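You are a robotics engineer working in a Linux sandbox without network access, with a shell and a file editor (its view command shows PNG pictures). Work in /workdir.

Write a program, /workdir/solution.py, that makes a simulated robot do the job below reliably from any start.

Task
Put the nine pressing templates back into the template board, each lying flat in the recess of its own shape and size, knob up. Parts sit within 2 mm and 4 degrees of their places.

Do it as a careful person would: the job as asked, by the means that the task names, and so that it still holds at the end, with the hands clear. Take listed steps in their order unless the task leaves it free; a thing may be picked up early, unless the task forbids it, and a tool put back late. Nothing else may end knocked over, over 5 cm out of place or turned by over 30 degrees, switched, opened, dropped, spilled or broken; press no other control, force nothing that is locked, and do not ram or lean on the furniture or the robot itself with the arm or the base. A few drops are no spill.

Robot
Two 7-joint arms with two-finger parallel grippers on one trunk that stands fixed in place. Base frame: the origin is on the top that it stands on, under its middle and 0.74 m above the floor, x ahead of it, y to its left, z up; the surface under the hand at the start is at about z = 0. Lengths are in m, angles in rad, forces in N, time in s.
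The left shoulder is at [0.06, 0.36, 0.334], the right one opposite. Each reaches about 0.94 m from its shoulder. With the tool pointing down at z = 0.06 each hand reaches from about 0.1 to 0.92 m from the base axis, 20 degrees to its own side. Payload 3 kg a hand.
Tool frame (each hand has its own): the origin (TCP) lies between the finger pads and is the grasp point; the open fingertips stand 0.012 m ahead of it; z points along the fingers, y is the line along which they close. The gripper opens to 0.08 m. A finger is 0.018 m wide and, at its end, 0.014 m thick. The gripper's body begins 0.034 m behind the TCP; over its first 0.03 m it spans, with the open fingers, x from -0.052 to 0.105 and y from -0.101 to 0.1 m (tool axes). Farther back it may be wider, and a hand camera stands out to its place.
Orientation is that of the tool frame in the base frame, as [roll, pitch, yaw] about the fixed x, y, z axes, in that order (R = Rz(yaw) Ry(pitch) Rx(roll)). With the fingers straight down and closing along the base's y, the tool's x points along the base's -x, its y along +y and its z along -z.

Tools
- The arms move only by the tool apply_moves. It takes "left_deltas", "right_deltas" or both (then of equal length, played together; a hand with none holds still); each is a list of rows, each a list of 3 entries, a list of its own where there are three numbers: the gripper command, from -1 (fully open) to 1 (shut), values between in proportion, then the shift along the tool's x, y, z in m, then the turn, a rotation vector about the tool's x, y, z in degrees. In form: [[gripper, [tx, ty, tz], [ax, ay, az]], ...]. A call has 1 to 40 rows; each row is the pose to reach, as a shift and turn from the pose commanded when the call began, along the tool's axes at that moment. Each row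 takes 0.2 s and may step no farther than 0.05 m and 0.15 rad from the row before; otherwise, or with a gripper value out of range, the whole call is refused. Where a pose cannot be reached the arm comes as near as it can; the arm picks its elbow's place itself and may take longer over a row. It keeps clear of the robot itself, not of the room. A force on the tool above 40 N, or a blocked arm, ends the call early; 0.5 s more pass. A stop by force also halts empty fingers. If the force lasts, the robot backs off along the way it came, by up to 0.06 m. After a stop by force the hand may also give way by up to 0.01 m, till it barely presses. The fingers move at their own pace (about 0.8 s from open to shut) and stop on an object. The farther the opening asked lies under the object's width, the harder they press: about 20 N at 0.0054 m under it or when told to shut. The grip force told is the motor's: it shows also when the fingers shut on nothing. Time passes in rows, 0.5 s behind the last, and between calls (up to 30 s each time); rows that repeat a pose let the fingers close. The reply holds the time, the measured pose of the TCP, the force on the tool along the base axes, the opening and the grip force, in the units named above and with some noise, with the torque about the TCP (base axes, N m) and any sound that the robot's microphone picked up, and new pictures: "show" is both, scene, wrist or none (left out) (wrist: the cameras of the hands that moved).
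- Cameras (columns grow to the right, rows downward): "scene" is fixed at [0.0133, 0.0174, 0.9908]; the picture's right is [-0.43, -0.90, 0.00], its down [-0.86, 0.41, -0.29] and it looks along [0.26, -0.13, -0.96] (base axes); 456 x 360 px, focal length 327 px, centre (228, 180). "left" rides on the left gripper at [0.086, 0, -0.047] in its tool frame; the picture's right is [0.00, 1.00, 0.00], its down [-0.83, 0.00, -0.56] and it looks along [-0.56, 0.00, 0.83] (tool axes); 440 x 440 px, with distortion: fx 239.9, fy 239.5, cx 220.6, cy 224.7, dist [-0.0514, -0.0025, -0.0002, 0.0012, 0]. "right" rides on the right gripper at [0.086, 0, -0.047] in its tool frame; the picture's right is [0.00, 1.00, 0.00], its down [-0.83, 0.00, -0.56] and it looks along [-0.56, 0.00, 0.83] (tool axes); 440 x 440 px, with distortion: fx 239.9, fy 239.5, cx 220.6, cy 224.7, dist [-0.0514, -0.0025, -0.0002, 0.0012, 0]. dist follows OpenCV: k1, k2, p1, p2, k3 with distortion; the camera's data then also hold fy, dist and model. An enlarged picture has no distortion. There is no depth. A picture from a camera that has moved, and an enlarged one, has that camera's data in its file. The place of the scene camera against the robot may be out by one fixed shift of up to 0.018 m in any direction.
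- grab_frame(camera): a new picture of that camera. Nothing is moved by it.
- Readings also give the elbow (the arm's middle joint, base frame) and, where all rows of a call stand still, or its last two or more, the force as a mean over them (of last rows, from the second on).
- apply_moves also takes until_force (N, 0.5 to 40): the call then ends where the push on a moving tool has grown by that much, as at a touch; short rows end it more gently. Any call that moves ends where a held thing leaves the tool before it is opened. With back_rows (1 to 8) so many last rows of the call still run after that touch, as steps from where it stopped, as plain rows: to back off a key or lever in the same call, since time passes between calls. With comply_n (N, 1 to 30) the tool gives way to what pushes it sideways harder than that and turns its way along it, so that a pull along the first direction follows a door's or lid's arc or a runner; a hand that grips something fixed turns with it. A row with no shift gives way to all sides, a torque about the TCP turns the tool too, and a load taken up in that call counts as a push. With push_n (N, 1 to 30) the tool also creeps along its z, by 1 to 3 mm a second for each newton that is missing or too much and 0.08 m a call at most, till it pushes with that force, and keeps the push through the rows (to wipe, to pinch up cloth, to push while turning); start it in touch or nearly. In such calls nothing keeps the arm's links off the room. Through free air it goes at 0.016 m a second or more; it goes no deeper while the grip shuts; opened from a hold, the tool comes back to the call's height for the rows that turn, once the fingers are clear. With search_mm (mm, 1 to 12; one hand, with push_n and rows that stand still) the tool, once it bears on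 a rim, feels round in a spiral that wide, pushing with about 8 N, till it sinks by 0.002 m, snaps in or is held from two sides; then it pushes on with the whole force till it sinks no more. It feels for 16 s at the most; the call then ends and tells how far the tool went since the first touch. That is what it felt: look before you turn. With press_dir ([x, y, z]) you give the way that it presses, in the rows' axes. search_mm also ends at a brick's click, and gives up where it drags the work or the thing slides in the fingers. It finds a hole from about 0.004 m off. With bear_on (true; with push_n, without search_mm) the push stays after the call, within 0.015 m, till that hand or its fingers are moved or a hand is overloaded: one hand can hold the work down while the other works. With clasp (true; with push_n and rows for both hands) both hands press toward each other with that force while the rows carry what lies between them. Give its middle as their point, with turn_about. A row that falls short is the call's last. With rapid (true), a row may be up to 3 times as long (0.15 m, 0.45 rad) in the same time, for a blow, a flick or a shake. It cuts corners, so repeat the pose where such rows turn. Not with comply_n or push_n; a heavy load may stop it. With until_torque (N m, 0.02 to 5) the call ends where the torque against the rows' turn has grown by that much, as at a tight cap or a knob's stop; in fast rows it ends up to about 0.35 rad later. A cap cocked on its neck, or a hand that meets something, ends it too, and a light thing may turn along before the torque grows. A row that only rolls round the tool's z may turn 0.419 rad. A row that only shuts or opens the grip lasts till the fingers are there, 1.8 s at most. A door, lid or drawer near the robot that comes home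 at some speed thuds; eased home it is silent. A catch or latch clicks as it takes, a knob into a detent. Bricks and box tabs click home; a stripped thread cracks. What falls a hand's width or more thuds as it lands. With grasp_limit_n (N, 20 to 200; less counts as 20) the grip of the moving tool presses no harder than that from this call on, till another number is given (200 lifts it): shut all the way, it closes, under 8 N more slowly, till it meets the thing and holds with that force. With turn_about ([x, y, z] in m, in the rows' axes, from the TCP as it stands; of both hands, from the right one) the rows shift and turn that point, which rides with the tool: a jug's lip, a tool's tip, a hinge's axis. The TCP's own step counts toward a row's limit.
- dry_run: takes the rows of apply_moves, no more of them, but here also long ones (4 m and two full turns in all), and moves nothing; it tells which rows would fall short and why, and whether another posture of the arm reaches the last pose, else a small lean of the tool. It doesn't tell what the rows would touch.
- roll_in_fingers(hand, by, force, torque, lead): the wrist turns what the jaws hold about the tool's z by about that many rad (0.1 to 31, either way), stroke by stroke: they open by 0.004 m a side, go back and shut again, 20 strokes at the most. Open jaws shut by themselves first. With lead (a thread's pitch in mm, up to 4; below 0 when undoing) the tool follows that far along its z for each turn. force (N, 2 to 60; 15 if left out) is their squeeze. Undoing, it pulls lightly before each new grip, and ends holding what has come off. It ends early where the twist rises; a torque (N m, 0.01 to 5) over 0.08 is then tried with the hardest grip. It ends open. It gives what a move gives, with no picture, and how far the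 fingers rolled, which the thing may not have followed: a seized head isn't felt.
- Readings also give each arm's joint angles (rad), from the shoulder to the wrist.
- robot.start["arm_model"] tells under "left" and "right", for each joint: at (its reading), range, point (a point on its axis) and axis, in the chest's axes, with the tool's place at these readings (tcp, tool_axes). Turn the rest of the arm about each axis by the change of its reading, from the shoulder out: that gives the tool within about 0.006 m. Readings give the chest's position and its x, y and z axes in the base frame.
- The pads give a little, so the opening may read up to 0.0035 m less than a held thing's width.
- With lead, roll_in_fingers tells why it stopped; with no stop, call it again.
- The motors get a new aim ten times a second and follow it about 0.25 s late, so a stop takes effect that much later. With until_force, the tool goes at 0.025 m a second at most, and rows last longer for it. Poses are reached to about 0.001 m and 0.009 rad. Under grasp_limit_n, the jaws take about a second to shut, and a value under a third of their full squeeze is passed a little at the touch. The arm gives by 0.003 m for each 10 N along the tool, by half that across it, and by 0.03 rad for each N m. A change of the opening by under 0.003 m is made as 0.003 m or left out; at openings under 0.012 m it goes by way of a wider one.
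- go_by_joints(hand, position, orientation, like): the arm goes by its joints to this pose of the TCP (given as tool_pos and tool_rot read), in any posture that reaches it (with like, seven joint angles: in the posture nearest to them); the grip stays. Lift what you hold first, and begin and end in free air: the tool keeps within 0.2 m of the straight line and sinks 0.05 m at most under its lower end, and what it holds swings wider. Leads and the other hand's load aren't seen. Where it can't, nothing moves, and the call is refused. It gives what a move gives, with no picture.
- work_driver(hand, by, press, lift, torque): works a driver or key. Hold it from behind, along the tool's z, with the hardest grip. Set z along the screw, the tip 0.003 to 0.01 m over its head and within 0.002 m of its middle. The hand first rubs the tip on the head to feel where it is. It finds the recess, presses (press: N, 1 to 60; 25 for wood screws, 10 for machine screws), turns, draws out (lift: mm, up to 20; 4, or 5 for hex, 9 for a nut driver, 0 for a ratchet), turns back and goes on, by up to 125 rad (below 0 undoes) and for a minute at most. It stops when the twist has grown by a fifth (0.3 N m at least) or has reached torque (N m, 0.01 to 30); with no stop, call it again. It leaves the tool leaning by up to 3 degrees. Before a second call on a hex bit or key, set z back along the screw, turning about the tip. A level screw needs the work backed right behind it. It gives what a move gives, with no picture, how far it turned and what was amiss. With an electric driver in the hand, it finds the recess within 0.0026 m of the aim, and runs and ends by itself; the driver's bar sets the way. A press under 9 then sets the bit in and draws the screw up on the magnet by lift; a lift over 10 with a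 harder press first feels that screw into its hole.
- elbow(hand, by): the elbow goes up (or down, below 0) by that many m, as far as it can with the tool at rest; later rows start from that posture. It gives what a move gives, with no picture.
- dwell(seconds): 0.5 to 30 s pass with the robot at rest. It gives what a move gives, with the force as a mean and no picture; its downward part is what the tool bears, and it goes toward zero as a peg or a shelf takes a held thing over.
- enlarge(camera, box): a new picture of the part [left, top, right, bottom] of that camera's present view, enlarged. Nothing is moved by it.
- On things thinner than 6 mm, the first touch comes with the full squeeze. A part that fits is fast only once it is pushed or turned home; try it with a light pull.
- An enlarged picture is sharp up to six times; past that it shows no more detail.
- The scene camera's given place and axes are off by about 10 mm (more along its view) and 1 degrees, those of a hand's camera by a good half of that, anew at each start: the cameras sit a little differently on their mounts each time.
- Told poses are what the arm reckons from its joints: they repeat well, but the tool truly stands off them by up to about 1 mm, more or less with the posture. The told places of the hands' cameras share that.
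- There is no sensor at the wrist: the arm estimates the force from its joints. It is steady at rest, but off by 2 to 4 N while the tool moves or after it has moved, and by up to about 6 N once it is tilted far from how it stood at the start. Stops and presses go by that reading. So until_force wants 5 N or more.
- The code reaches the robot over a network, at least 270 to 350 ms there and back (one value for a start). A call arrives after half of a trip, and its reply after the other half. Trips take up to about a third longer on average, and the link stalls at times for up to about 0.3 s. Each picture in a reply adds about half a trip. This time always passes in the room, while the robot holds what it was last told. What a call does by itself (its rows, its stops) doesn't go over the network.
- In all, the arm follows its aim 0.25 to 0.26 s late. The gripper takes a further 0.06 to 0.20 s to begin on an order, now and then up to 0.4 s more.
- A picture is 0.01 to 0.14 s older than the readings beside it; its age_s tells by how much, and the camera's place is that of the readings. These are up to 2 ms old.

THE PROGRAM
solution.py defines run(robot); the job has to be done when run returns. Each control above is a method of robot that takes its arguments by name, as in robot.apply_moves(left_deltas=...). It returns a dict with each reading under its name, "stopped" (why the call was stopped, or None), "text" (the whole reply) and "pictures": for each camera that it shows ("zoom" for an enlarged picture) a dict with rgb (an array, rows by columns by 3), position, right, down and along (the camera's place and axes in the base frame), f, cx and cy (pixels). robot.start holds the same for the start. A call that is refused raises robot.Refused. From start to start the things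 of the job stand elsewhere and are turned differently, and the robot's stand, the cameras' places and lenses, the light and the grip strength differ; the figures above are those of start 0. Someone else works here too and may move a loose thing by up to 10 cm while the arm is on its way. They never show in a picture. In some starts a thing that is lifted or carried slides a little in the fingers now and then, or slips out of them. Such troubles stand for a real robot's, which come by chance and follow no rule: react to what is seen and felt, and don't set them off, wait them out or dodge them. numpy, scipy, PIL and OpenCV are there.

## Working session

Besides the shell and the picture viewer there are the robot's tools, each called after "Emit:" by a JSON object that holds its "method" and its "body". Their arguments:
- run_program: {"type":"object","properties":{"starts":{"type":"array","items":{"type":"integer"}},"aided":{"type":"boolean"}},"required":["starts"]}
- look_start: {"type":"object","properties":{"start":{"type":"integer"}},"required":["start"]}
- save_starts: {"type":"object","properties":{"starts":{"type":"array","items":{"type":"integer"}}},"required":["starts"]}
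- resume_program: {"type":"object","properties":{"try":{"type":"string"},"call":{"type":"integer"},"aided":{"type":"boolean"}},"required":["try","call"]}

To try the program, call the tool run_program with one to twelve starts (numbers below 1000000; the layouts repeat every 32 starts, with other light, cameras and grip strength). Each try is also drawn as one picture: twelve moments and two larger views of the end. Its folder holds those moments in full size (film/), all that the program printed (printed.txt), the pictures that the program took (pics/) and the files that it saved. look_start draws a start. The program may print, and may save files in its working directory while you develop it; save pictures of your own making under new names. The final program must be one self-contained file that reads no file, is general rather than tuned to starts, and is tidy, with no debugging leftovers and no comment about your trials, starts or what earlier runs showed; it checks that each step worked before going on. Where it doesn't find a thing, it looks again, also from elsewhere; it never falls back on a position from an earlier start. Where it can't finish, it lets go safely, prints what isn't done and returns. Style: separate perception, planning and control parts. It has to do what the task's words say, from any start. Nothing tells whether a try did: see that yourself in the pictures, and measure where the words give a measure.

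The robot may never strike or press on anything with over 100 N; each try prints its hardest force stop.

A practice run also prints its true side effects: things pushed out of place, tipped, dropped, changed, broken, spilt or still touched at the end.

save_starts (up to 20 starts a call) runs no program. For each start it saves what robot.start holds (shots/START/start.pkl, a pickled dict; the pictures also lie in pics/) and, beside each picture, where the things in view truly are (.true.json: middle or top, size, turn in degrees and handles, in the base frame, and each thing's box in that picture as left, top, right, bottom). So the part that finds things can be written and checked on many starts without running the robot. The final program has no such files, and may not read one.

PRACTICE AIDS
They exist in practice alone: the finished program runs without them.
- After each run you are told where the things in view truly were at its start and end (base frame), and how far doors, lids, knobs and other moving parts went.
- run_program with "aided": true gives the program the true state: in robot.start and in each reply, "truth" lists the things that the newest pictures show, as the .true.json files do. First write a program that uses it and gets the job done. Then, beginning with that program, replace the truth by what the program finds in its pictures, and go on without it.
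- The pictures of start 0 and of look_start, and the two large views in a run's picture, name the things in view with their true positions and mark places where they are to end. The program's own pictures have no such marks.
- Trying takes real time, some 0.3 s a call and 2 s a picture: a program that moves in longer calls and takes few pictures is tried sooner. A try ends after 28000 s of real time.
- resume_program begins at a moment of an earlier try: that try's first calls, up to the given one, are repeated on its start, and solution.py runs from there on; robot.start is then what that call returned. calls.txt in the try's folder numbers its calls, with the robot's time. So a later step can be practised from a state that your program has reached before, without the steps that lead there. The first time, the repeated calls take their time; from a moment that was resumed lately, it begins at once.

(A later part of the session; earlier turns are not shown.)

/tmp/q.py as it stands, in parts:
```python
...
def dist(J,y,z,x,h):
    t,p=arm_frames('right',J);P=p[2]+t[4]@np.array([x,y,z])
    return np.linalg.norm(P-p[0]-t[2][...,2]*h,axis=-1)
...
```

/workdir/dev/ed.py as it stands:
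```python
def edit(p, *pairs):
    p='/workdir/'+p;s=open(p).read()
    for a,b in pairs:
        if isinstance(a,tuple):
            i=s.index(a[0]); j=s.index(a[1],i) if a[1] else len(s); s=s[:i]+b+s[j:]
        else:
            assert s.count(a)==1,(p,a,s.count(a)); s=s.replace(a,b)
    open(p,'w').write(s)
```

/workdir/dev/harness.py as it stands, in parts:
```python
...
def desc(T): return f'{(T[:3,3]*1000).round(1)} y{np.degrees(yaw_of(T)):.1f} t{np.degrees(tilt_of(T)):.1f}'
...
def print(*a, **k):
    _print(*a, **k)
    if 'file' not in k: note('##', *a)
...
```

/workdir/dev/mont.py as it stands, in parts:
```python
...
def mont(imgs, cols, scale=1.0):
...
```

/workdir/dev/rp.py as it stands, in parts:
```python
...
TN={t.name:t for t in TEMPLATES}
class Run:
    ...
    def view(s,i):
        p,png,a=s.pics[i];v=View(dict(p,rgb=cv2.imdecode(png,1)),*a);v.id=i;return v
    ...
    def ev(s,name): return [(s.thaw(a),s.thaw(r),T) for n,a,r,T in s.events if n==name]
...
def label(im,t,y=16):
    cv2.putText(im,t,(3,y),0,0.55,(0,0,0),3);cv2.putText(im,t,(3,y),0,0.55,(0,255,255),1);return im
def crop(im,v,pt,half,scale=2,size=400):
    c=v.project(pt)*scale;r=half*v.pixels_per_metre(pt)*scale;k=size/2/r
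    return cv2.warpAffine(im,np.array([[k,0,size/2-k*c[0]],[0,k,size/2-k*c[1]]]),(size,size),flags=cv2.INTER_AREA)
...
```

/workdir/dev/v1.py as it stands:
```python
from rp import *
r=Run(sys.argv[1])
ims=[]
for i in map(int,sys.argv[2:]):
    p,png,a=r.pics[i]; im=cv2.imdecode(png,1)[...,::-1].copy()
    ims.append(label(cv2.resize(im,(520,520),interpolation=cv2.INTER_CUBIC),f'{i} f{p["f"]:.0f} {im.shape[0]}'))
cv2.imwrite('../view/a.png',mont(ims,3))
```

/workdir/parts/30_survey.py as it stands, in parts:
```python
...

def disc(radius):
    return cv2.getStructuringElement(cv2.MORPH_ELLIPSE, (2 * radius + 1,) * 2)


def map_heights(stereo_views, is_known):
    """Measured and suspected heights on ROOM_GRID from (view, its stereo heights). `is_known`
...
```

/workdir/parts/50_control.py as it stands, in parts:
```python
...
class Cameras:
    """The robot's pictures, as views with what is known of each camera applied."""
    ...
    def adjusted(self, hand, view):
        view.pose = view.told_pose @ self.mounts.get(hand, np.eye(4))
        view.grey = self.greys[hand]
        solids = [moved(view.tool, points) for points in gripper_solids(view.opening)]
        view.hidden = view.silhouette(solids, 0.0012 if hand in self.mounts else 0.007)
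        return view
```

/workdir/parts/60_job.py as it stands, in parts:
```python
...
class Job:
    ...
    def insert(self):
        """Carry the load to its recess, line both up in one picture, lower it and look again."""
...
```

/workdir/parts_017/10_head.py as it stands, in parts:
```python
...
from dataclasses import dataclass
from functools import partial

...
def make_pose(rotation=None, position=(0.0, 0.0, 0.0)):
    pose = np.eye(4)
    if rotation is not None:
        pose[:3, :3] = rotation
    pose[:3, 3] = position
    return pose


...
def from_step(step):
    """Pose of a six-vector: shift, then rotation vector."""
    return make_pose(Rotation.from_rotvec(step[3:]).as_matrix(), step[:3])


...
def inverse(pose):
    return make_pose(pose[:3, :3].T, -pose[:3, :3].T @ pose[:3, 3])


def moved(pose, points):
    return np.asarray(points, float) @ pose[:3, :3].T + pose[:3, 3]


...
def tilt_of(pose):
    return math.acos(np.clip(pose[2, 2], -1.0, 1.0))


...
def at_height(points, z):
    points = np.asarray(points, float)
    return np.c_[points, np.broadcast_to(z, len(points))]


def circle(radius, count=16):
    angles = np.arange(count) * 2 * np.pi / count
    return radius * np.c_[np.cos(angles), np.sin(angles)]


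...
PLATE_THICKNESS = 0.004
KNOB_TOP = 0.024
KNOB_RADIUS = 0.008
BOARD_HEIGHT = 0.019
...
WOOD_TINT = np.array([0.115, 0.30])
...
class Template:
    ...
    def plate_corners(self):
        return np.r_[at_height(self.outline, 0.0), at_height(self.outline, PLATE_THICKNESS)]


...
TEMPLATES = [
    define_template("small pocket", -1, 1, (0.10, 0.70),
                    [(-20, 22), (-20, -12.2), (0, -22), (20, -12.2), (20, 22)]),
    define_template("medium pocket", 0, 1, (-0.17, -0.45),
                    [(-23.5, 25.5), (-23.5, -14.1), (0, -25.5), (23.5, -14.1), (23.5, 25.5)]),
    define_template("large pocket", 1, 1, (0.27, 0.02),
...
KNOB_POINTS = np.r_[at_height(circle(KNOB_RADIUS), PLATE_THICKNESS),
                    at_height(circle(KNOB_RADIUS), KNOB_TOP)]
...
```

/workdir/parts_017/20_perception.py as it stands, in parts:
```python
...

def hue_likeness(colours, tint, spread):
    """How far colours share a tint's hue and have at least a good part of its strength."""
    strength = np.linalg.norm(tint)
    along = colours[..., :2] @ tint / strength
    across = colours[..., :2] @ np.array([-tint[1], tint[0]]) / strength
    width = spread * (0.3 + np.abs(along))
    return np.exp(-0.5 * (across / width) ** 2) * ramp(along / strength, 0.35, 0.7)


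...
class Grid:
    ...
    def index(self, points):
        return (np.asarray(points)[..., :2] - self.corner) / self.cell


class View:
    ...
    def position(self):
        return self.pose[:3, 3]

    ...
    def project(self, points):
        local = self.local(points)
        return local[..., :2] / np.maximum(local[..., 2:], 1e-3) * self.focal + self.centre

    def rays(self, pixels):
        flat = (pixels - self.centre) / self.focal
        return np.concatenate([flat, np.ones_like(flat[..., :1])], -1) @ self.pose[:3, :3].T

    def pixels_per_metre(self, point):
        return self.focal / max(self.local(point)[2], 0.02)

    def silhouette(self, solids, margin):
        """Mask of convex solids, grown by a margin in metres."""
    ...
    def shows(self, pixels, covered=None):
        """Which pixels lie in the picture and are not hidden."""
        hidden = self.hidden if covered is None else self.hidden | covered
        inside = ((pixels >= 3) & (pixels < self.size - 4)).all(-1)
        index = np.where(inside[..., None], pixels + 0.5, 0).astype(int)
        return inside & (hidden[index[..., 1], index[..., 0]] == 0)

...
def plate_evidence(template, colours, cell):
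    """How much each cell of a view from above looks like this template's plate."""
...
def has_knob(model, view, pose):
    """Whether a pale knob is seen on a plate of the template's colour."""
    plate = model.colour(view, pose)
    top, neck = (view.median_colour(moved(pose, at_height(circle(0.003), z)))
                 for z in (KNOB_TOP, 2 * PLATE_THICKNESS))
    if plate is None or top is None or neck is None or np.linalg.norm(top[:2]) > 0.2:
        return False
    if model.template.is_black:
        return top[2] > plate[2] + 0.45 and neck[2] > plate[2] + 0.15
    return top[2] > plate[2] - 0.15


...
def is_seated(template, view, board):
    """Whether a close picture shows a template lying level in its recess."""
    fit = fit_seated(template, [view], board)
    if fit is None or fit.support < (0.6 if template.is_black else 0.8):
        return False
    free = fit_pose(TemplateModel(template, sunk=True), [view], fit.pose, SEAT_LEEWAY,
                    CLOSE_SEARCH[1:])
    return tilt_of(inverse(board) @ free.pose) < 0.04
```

View /workdir/view/b.png

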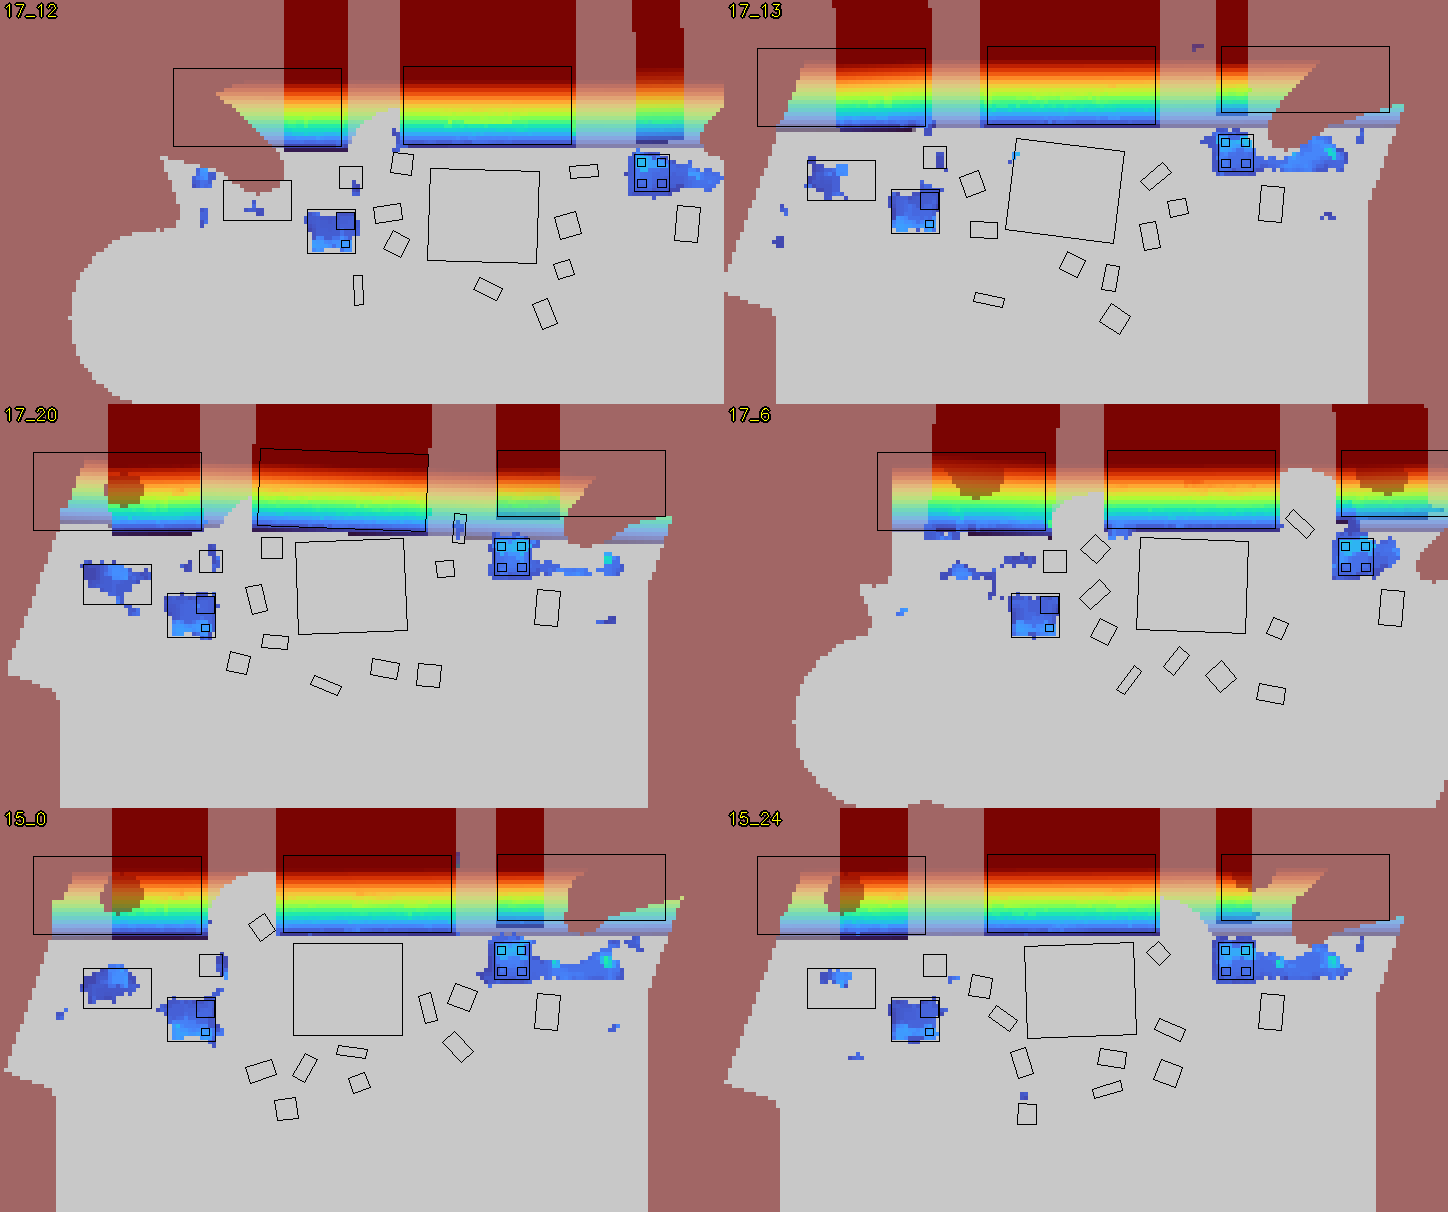

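```bash
cd /workdir/dev && python3 v1.py 17_12 56 60 289 86 111 112
```

```text
(no output)
```

View /workdir/view/a.png

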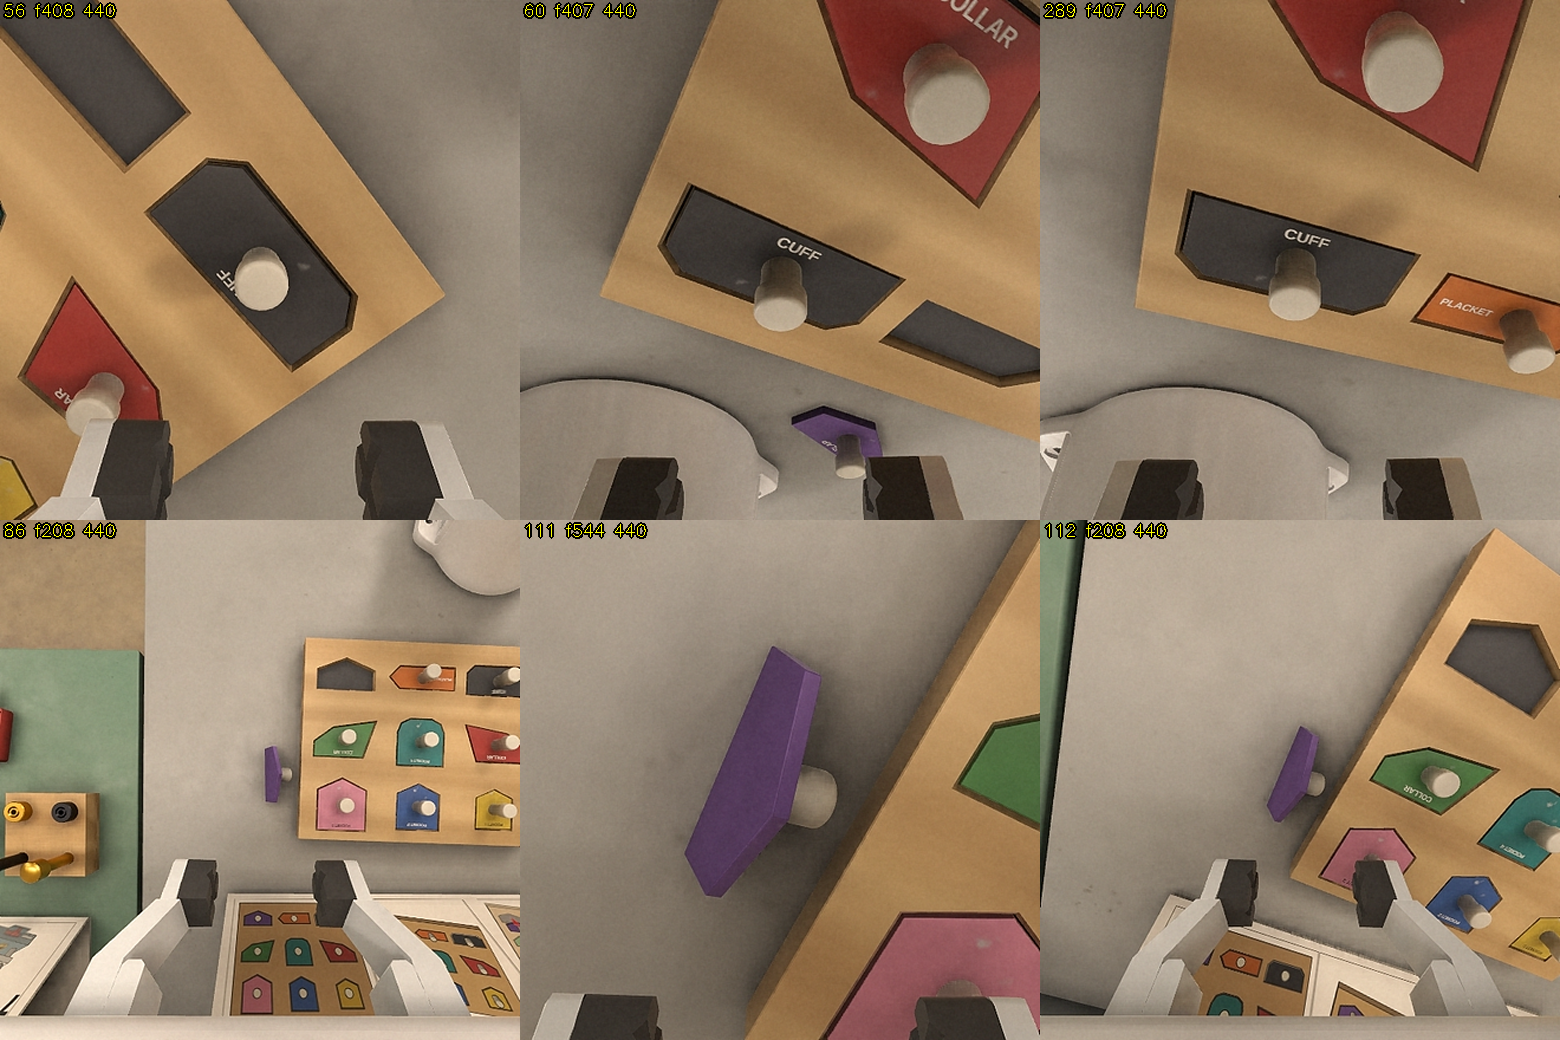

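```bash
cd /workdir && sed -n 180,195p parts/20_perception.py; grep -n "flap" runs/017_start12/notes.txt | sed -n 14,40p | cut -c1-170; cat > /tmp/e.py <<'E'
import sys; sys.path.insert(0,'/workdir/dev')
from ed import edit
edit('parts/20_perception.py',
('''                 for z in (KNOB_TOP, 2 * PLATE_THICKNESS))''','''                 for z in (KNOB_TOP, KNOB_TOP - KNOB_RADIUS))'''),
('''    return tilt_of(inverse(board) @ free.pose) < 0.04''','''    heights = moved(inverse(board) @ free.pose, at_height(template.outline, 0.0))[:, 2]
    return np.ptp(heights) < (0.0028 if template.is_black else 0.0018)'''))
E
python3 /tmp/e.py
```

```text
        colour = view.median_colour(moved(pose, self.inner), self.covered(view, pose))
        if colour is None:
            return None
        if self.template.is_black:
            return colour if np.linalg.norm(colour[:2]) < 0.15 else None
        return colour if hue_likeness(colour, self.template.tint, 0.14) > 0.3 else None

    def likeness(self, view, pose):
        colour = self.colour(view, pose)
        if self.template.is_black:
            lightness = 4.2 if colour is None else colour[2]
            return lambda colours: black_likeness(colours, lightness)
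        if colour is None:
            return lambda colours: hue_likeness(colours, self.template.tint, 0.12)
        return lambda colours: hue_likeness(colours, colour[:2], 0.06)

195:[907s c475 p91] search flap None (1.7s)
196:[913s c478 p92] search flap None (1.7s)
197:[920s c481 p93] search flap None (1.7s)
198:[926s c484 p94] search flap None (1.3s)
199:[933s c487 p95] search flap None (0.9s)
204:[951s c491 p96] search flap [ 350.7 -621.4   16.6] y-3.0 t0.1 (0.1s)
205:[951s c491 p96] plan flap 1.9 right lean 0.25 spot None (1.9s)
206:[958s c494 p97] refit_template flap None (0.1s)
207:[960s c496 p98] search flap None (1.9s)
208:[960s c496 p98] ## flap: it isn't seen where it was
210:[967s c499 p99] search flap None (1.3s)
211:[972s c502 p100] search flap None (0.7s)
212:[977s c505 p101] search flap None (0.0s)
213:[982s c508 p102] search flap None (0.6s)
214:[986s c511 p103] search flap None (0.0s)
215:[991s c514 p104] search flap None (1.4s)
216:[997s c517 p105] search flap None (1.3s)
217:[1003s c520 p106] search flap None (1.1s)
218:[1008s c523 p107] search flap None (0.9s)
219:[1014s c526 p108] search flap None (0.8s)
222:[1023s c529 p109] search flap None (0.0s)
223:[1028s c532 p110] search flap [ 349.1 -616.6   17. ] y-15.8 t0.3 (0.1s)
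224:[1028s c532 p110] plan flap 1.9 right lean 0.25 spot None (1.2s)
225:[1035s c535 p111] refit_template flap None (0.0s)
226:[1037s c537 p112] search flap None (1.5s)
227:[1037s c537 p112] ## flap: it isn't seen where it was
228:[1043s c540 p113] search flap None (1.2s)
```

```bash
cd /workdir && cat > parts/25_fallen.py <<'E'


# ---------------------------------------------------------------------------
# Perception: a template that has fallen and may lie in any way
# ---------------------------------------------------------------------------

PALETTE = np.array([template.tint for template in TEMPLATES] + [WOOD_TINT])
ANY_TURNS = Rotation.random(8000, 0).as_matrix()


def colour_patches(template, view, board, near):
    """A picture's patches of a template's colour, numbered from 1. `near` sets the scale."""
    colours = view.colours(view.rgb)
    nearest = cdist(colours[..., :2].reshape(-1, 2), PALETTE).argmin(1).reshape(view.hidden.shape)
    mask = ((nearest == TEMPLATES.index(template)) & (view.hidden == 0)
            & (plate_evidence(template, colours, 1 / view.pixels_per_metre(near)) > 0.3))
    if template.is_black:
        recesses = [moved(board @ other.seat, other.plate_corners()) for other in TEMPLATES]
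        mask &= view.silhouette(recesses, 0.002) == 0
    return ndimage.label(cv2.morphologyEx(mask.astype(np.uint8), cv2.MORPH_OPEN, disc(1)))[0]


def likely_patches(patches, view):
    """For each patch of a size that a plate may have: its number, place and area."""
    found = []
    for number in np.flatnonzero(np.bincount(patches.ravel())[1:] >= 20) + 1:
        pixels = np.argwhere(patches == number)[:, ::-1]
        ray = view.rays(pixels.mean(0))
        place = view.position + ray * (BOARD_HEIGHT - view.position[2]) / min(ray[2], -0.1)
        scale = view.pixels_per_metre(place)
        if len(pixels) > 1.2e-4 * scale ** 2 and np.ptp(pixels, axis=0).max() < 0.12 * scale:
            found.append((number, place, len(pixels) / scale ** 2))
    return found


def plate_mask(template, view, board, point):
    """The pixels of a plate that lies at about a point; None if there are none."""
    patches = colour_patches(template, view, board, point)
    options = [(area * (0.06 - math.dist(place, point)), number)
               for number, place, area in likely_patches(patches, view)]
    return patches == max(options)[1] if options and max(options)[0] > 0 else None


def bounding_planes(view, mask):
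    """Planes (outward normal, offset) through the camera that touch what a mask shows."""
    pixels, directions = np.argwhere(mask)[:, ::-1], circle(1.0, 20)
    tips = pixels[(pixels @ directions.T).argmax(0)] + 0.5 * directions
    normals = np.c_[directions, ((view.centre - tips) * directions).sum(1) / view.focal]
    normals = normals @ view.pose[:3, :3].T / np.linalg.norm(normals, axis=1, keepdims=True)
    return np.c_[normals, normals @ view.position][view.shows(tips + 4 * directions)]


def overlap(template, pose, view, mask):
    """The numbers of pixels that a plate and a mask have in common, and that they cover."""
    plate = view.silhouette([moved(pose, template.plate_corners())], 0.0) > view.hidden
    if moved(inverse(pose), view.position)[2] > PLATE_THICKNESS:
        plate &= view.silhouette([moved(pose, KNOB_POINTS)], 0.0) == 0
    return (plate & mask).sum(), (plate | mask).sum()


def fit_silhouettes(template, sightings):
    """The pose in which a plate best fills the masks of some (view, mask), and how well it does."""
    planes = np.concatenate([bounding_planes(view, mask) for view, mask in sightings])
    normals, offsets, corners = planes[:, :3], planes[:, 3], template.plate_corners()

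    def misfits(step, guess):
        return offsets - (moved(guess @ from_step(step), corners) @ normals.T).max(0)

    room = offsets - reduce(np.maximum, (ANY_TURNS @ corner @ normals.T for corner in corners))
    places = room @ np.linalg.pinv(normals).T
    errors = np.abs(room - places @ normals.T).mean(1)
    best, agreement = None, 0.0
    for _ in range(12):
        guess = make_pose(ANY_TURNS[errors.argmin()], places[errors.argmin()])
        errors[np.einsum("nij,ij->n", ANY_TURNS, guess[:3, :3]) > 1 + 2 * math.cos(0.45)] = np.inf
        solution = least_squares(misfits, np.zeros(6), args=(guess,), loss="soft_l1", f_scale=5e-4,
                                 x_scale=(1, 1, 1, 40, 40, 40), gtol=None, max_nfev=30)
        pose = guess @ from_step(solution.x)
        common, covered = np.sum([overlap(template, pose, *sighting) for sighting in sightings], 0)
        lowest = moved(pose, np.r_[corners, KNOB_POINTS])[:, 2].min()
        if -0.005 < lowest < 0.07 and common / covered > agreement:
            best, agreement = pose, common / covered
    return best, agreement
E
cat > /tmp/e.py <<'E'
import sys; sys.path.insert(0,'/workdir/dev')
from ed import edit
edit('parts/10_head.py',('from functools import partial','from functools import partial, reduce'))
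edit('parts/30_survey.py',('''def disc(radius):
    return cv2.getStructuringElement(cv2.MORPH_ELLIPSE, (2 * radius + 1,) * 2)


''',''))
edit('parts/20_perception.py',('''def hue_likeness(''','''def disc(radius):
    return cv2.getStructuringElement(cv2.MORPH_ELLIPSE, (2 * radius + 1,) * 2)


def hue_likeness('''))
E
python3 /tmp/e.py; cat > dev/e28.py <<'E'
from rp import *
import time
def overlay(t,pose,v,m,size=400,half=0.06):
    im=np.clip(v.rgb[...,::-1],0,255).astype(np.uint8).copy();im=cv2.resize(im,None,fx=2,fy=2,interpolation=cv2.INTER_CUBIC)
    if m is not None:
        cs,_=cv2.findContours(cv2.resize(m.astype(np.uint8),None,fx=2,fy=2,interpolation=0),cv2.RETR_LIST,cv2.CHAIN_APPROX_NONE);cv2.drawContours(im,cs,-1,(0,255,255),1)
    if pose is not None:
        n=len(t.outline);P=(v.project(moved(pose,t.plate_corners()))*2+.5).round().astype(np.int32);K=(v.project(moved(pose,KNOB_POINTS))*2+.5).round().astype(np.int32)
        cv2.polylines(im,[P[:n]],True,(0,0,255));cv2.polylines(im,[P[n:],K[16:]],True,(0,255,0))
    return im
if __name__=='__main__':
    r=Run('17_12');(loose,board,bare,grid,mounts,greys),_,T=r.ev('survey')[0];cam=Cameras(None);cam.mounts=dict(mounts);cam.greys=dict(greys)
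    t=TN['flap'];V={i:cam.adjusted('right',r.view(i)) for i in (86,96,97,98,110,111,112)}
    for i,v in V.items(): print(i,v.position,[(p.round(3).tolist(),round(a*1e6)) for n,p,a in likely_patches(colour_patches(t,v,board,np.array([.35,-.6,0])),v)])
    pt=np.array([0.353,-0.614,0.019]);S=[(V[i],plate_mask(t,V[i],board,pt)) for i in (86,96,110,111)]
    t0=time.time();pose,a=fit_silhouettes(t,S);print(desc(pose),a,time.time()-t0)
    cv2.imwrite('../view/a.png',mont([crop(overlay(t,pose,v,m),v,pt,0.06) for v,m in S],4))
E
cd dev; python3 e28.py
```

```text
86 [ 0.37 -0.64  0.3 ] [([0.352, -0.624, 0.019], 1011)]
96 [ 0.25 -0.08  0.3 ] [([0.244, -0.038, 0.019], 182), ([0.349, -0.622, 0.019], 965)]
97 [ 0.31 -0.65  0.17] [([0.349, -0.624, 0.019], 1091)]
98 [ 0.31 -0.65  0.17] [([0.349, -0.624, 0.019], 1089)]
110 [ 0.25 -0.08  0.3 ] [([0.244, -0.038, 0.019], 178), ([0.349, -0.622, 0.019], 922)]
111 [ 0.3  -0.64  0.17] [([0.349, -0.624, 0.019], 1033)]
112 [ 0.3  -0.64  0.17] [([0.349, -0.624, 0.019], 1035)]
[ 352.57 -625.09   17.72] yaw 0.13 tilt 118.66 0.8962139631816602 0.21169471740722656
```

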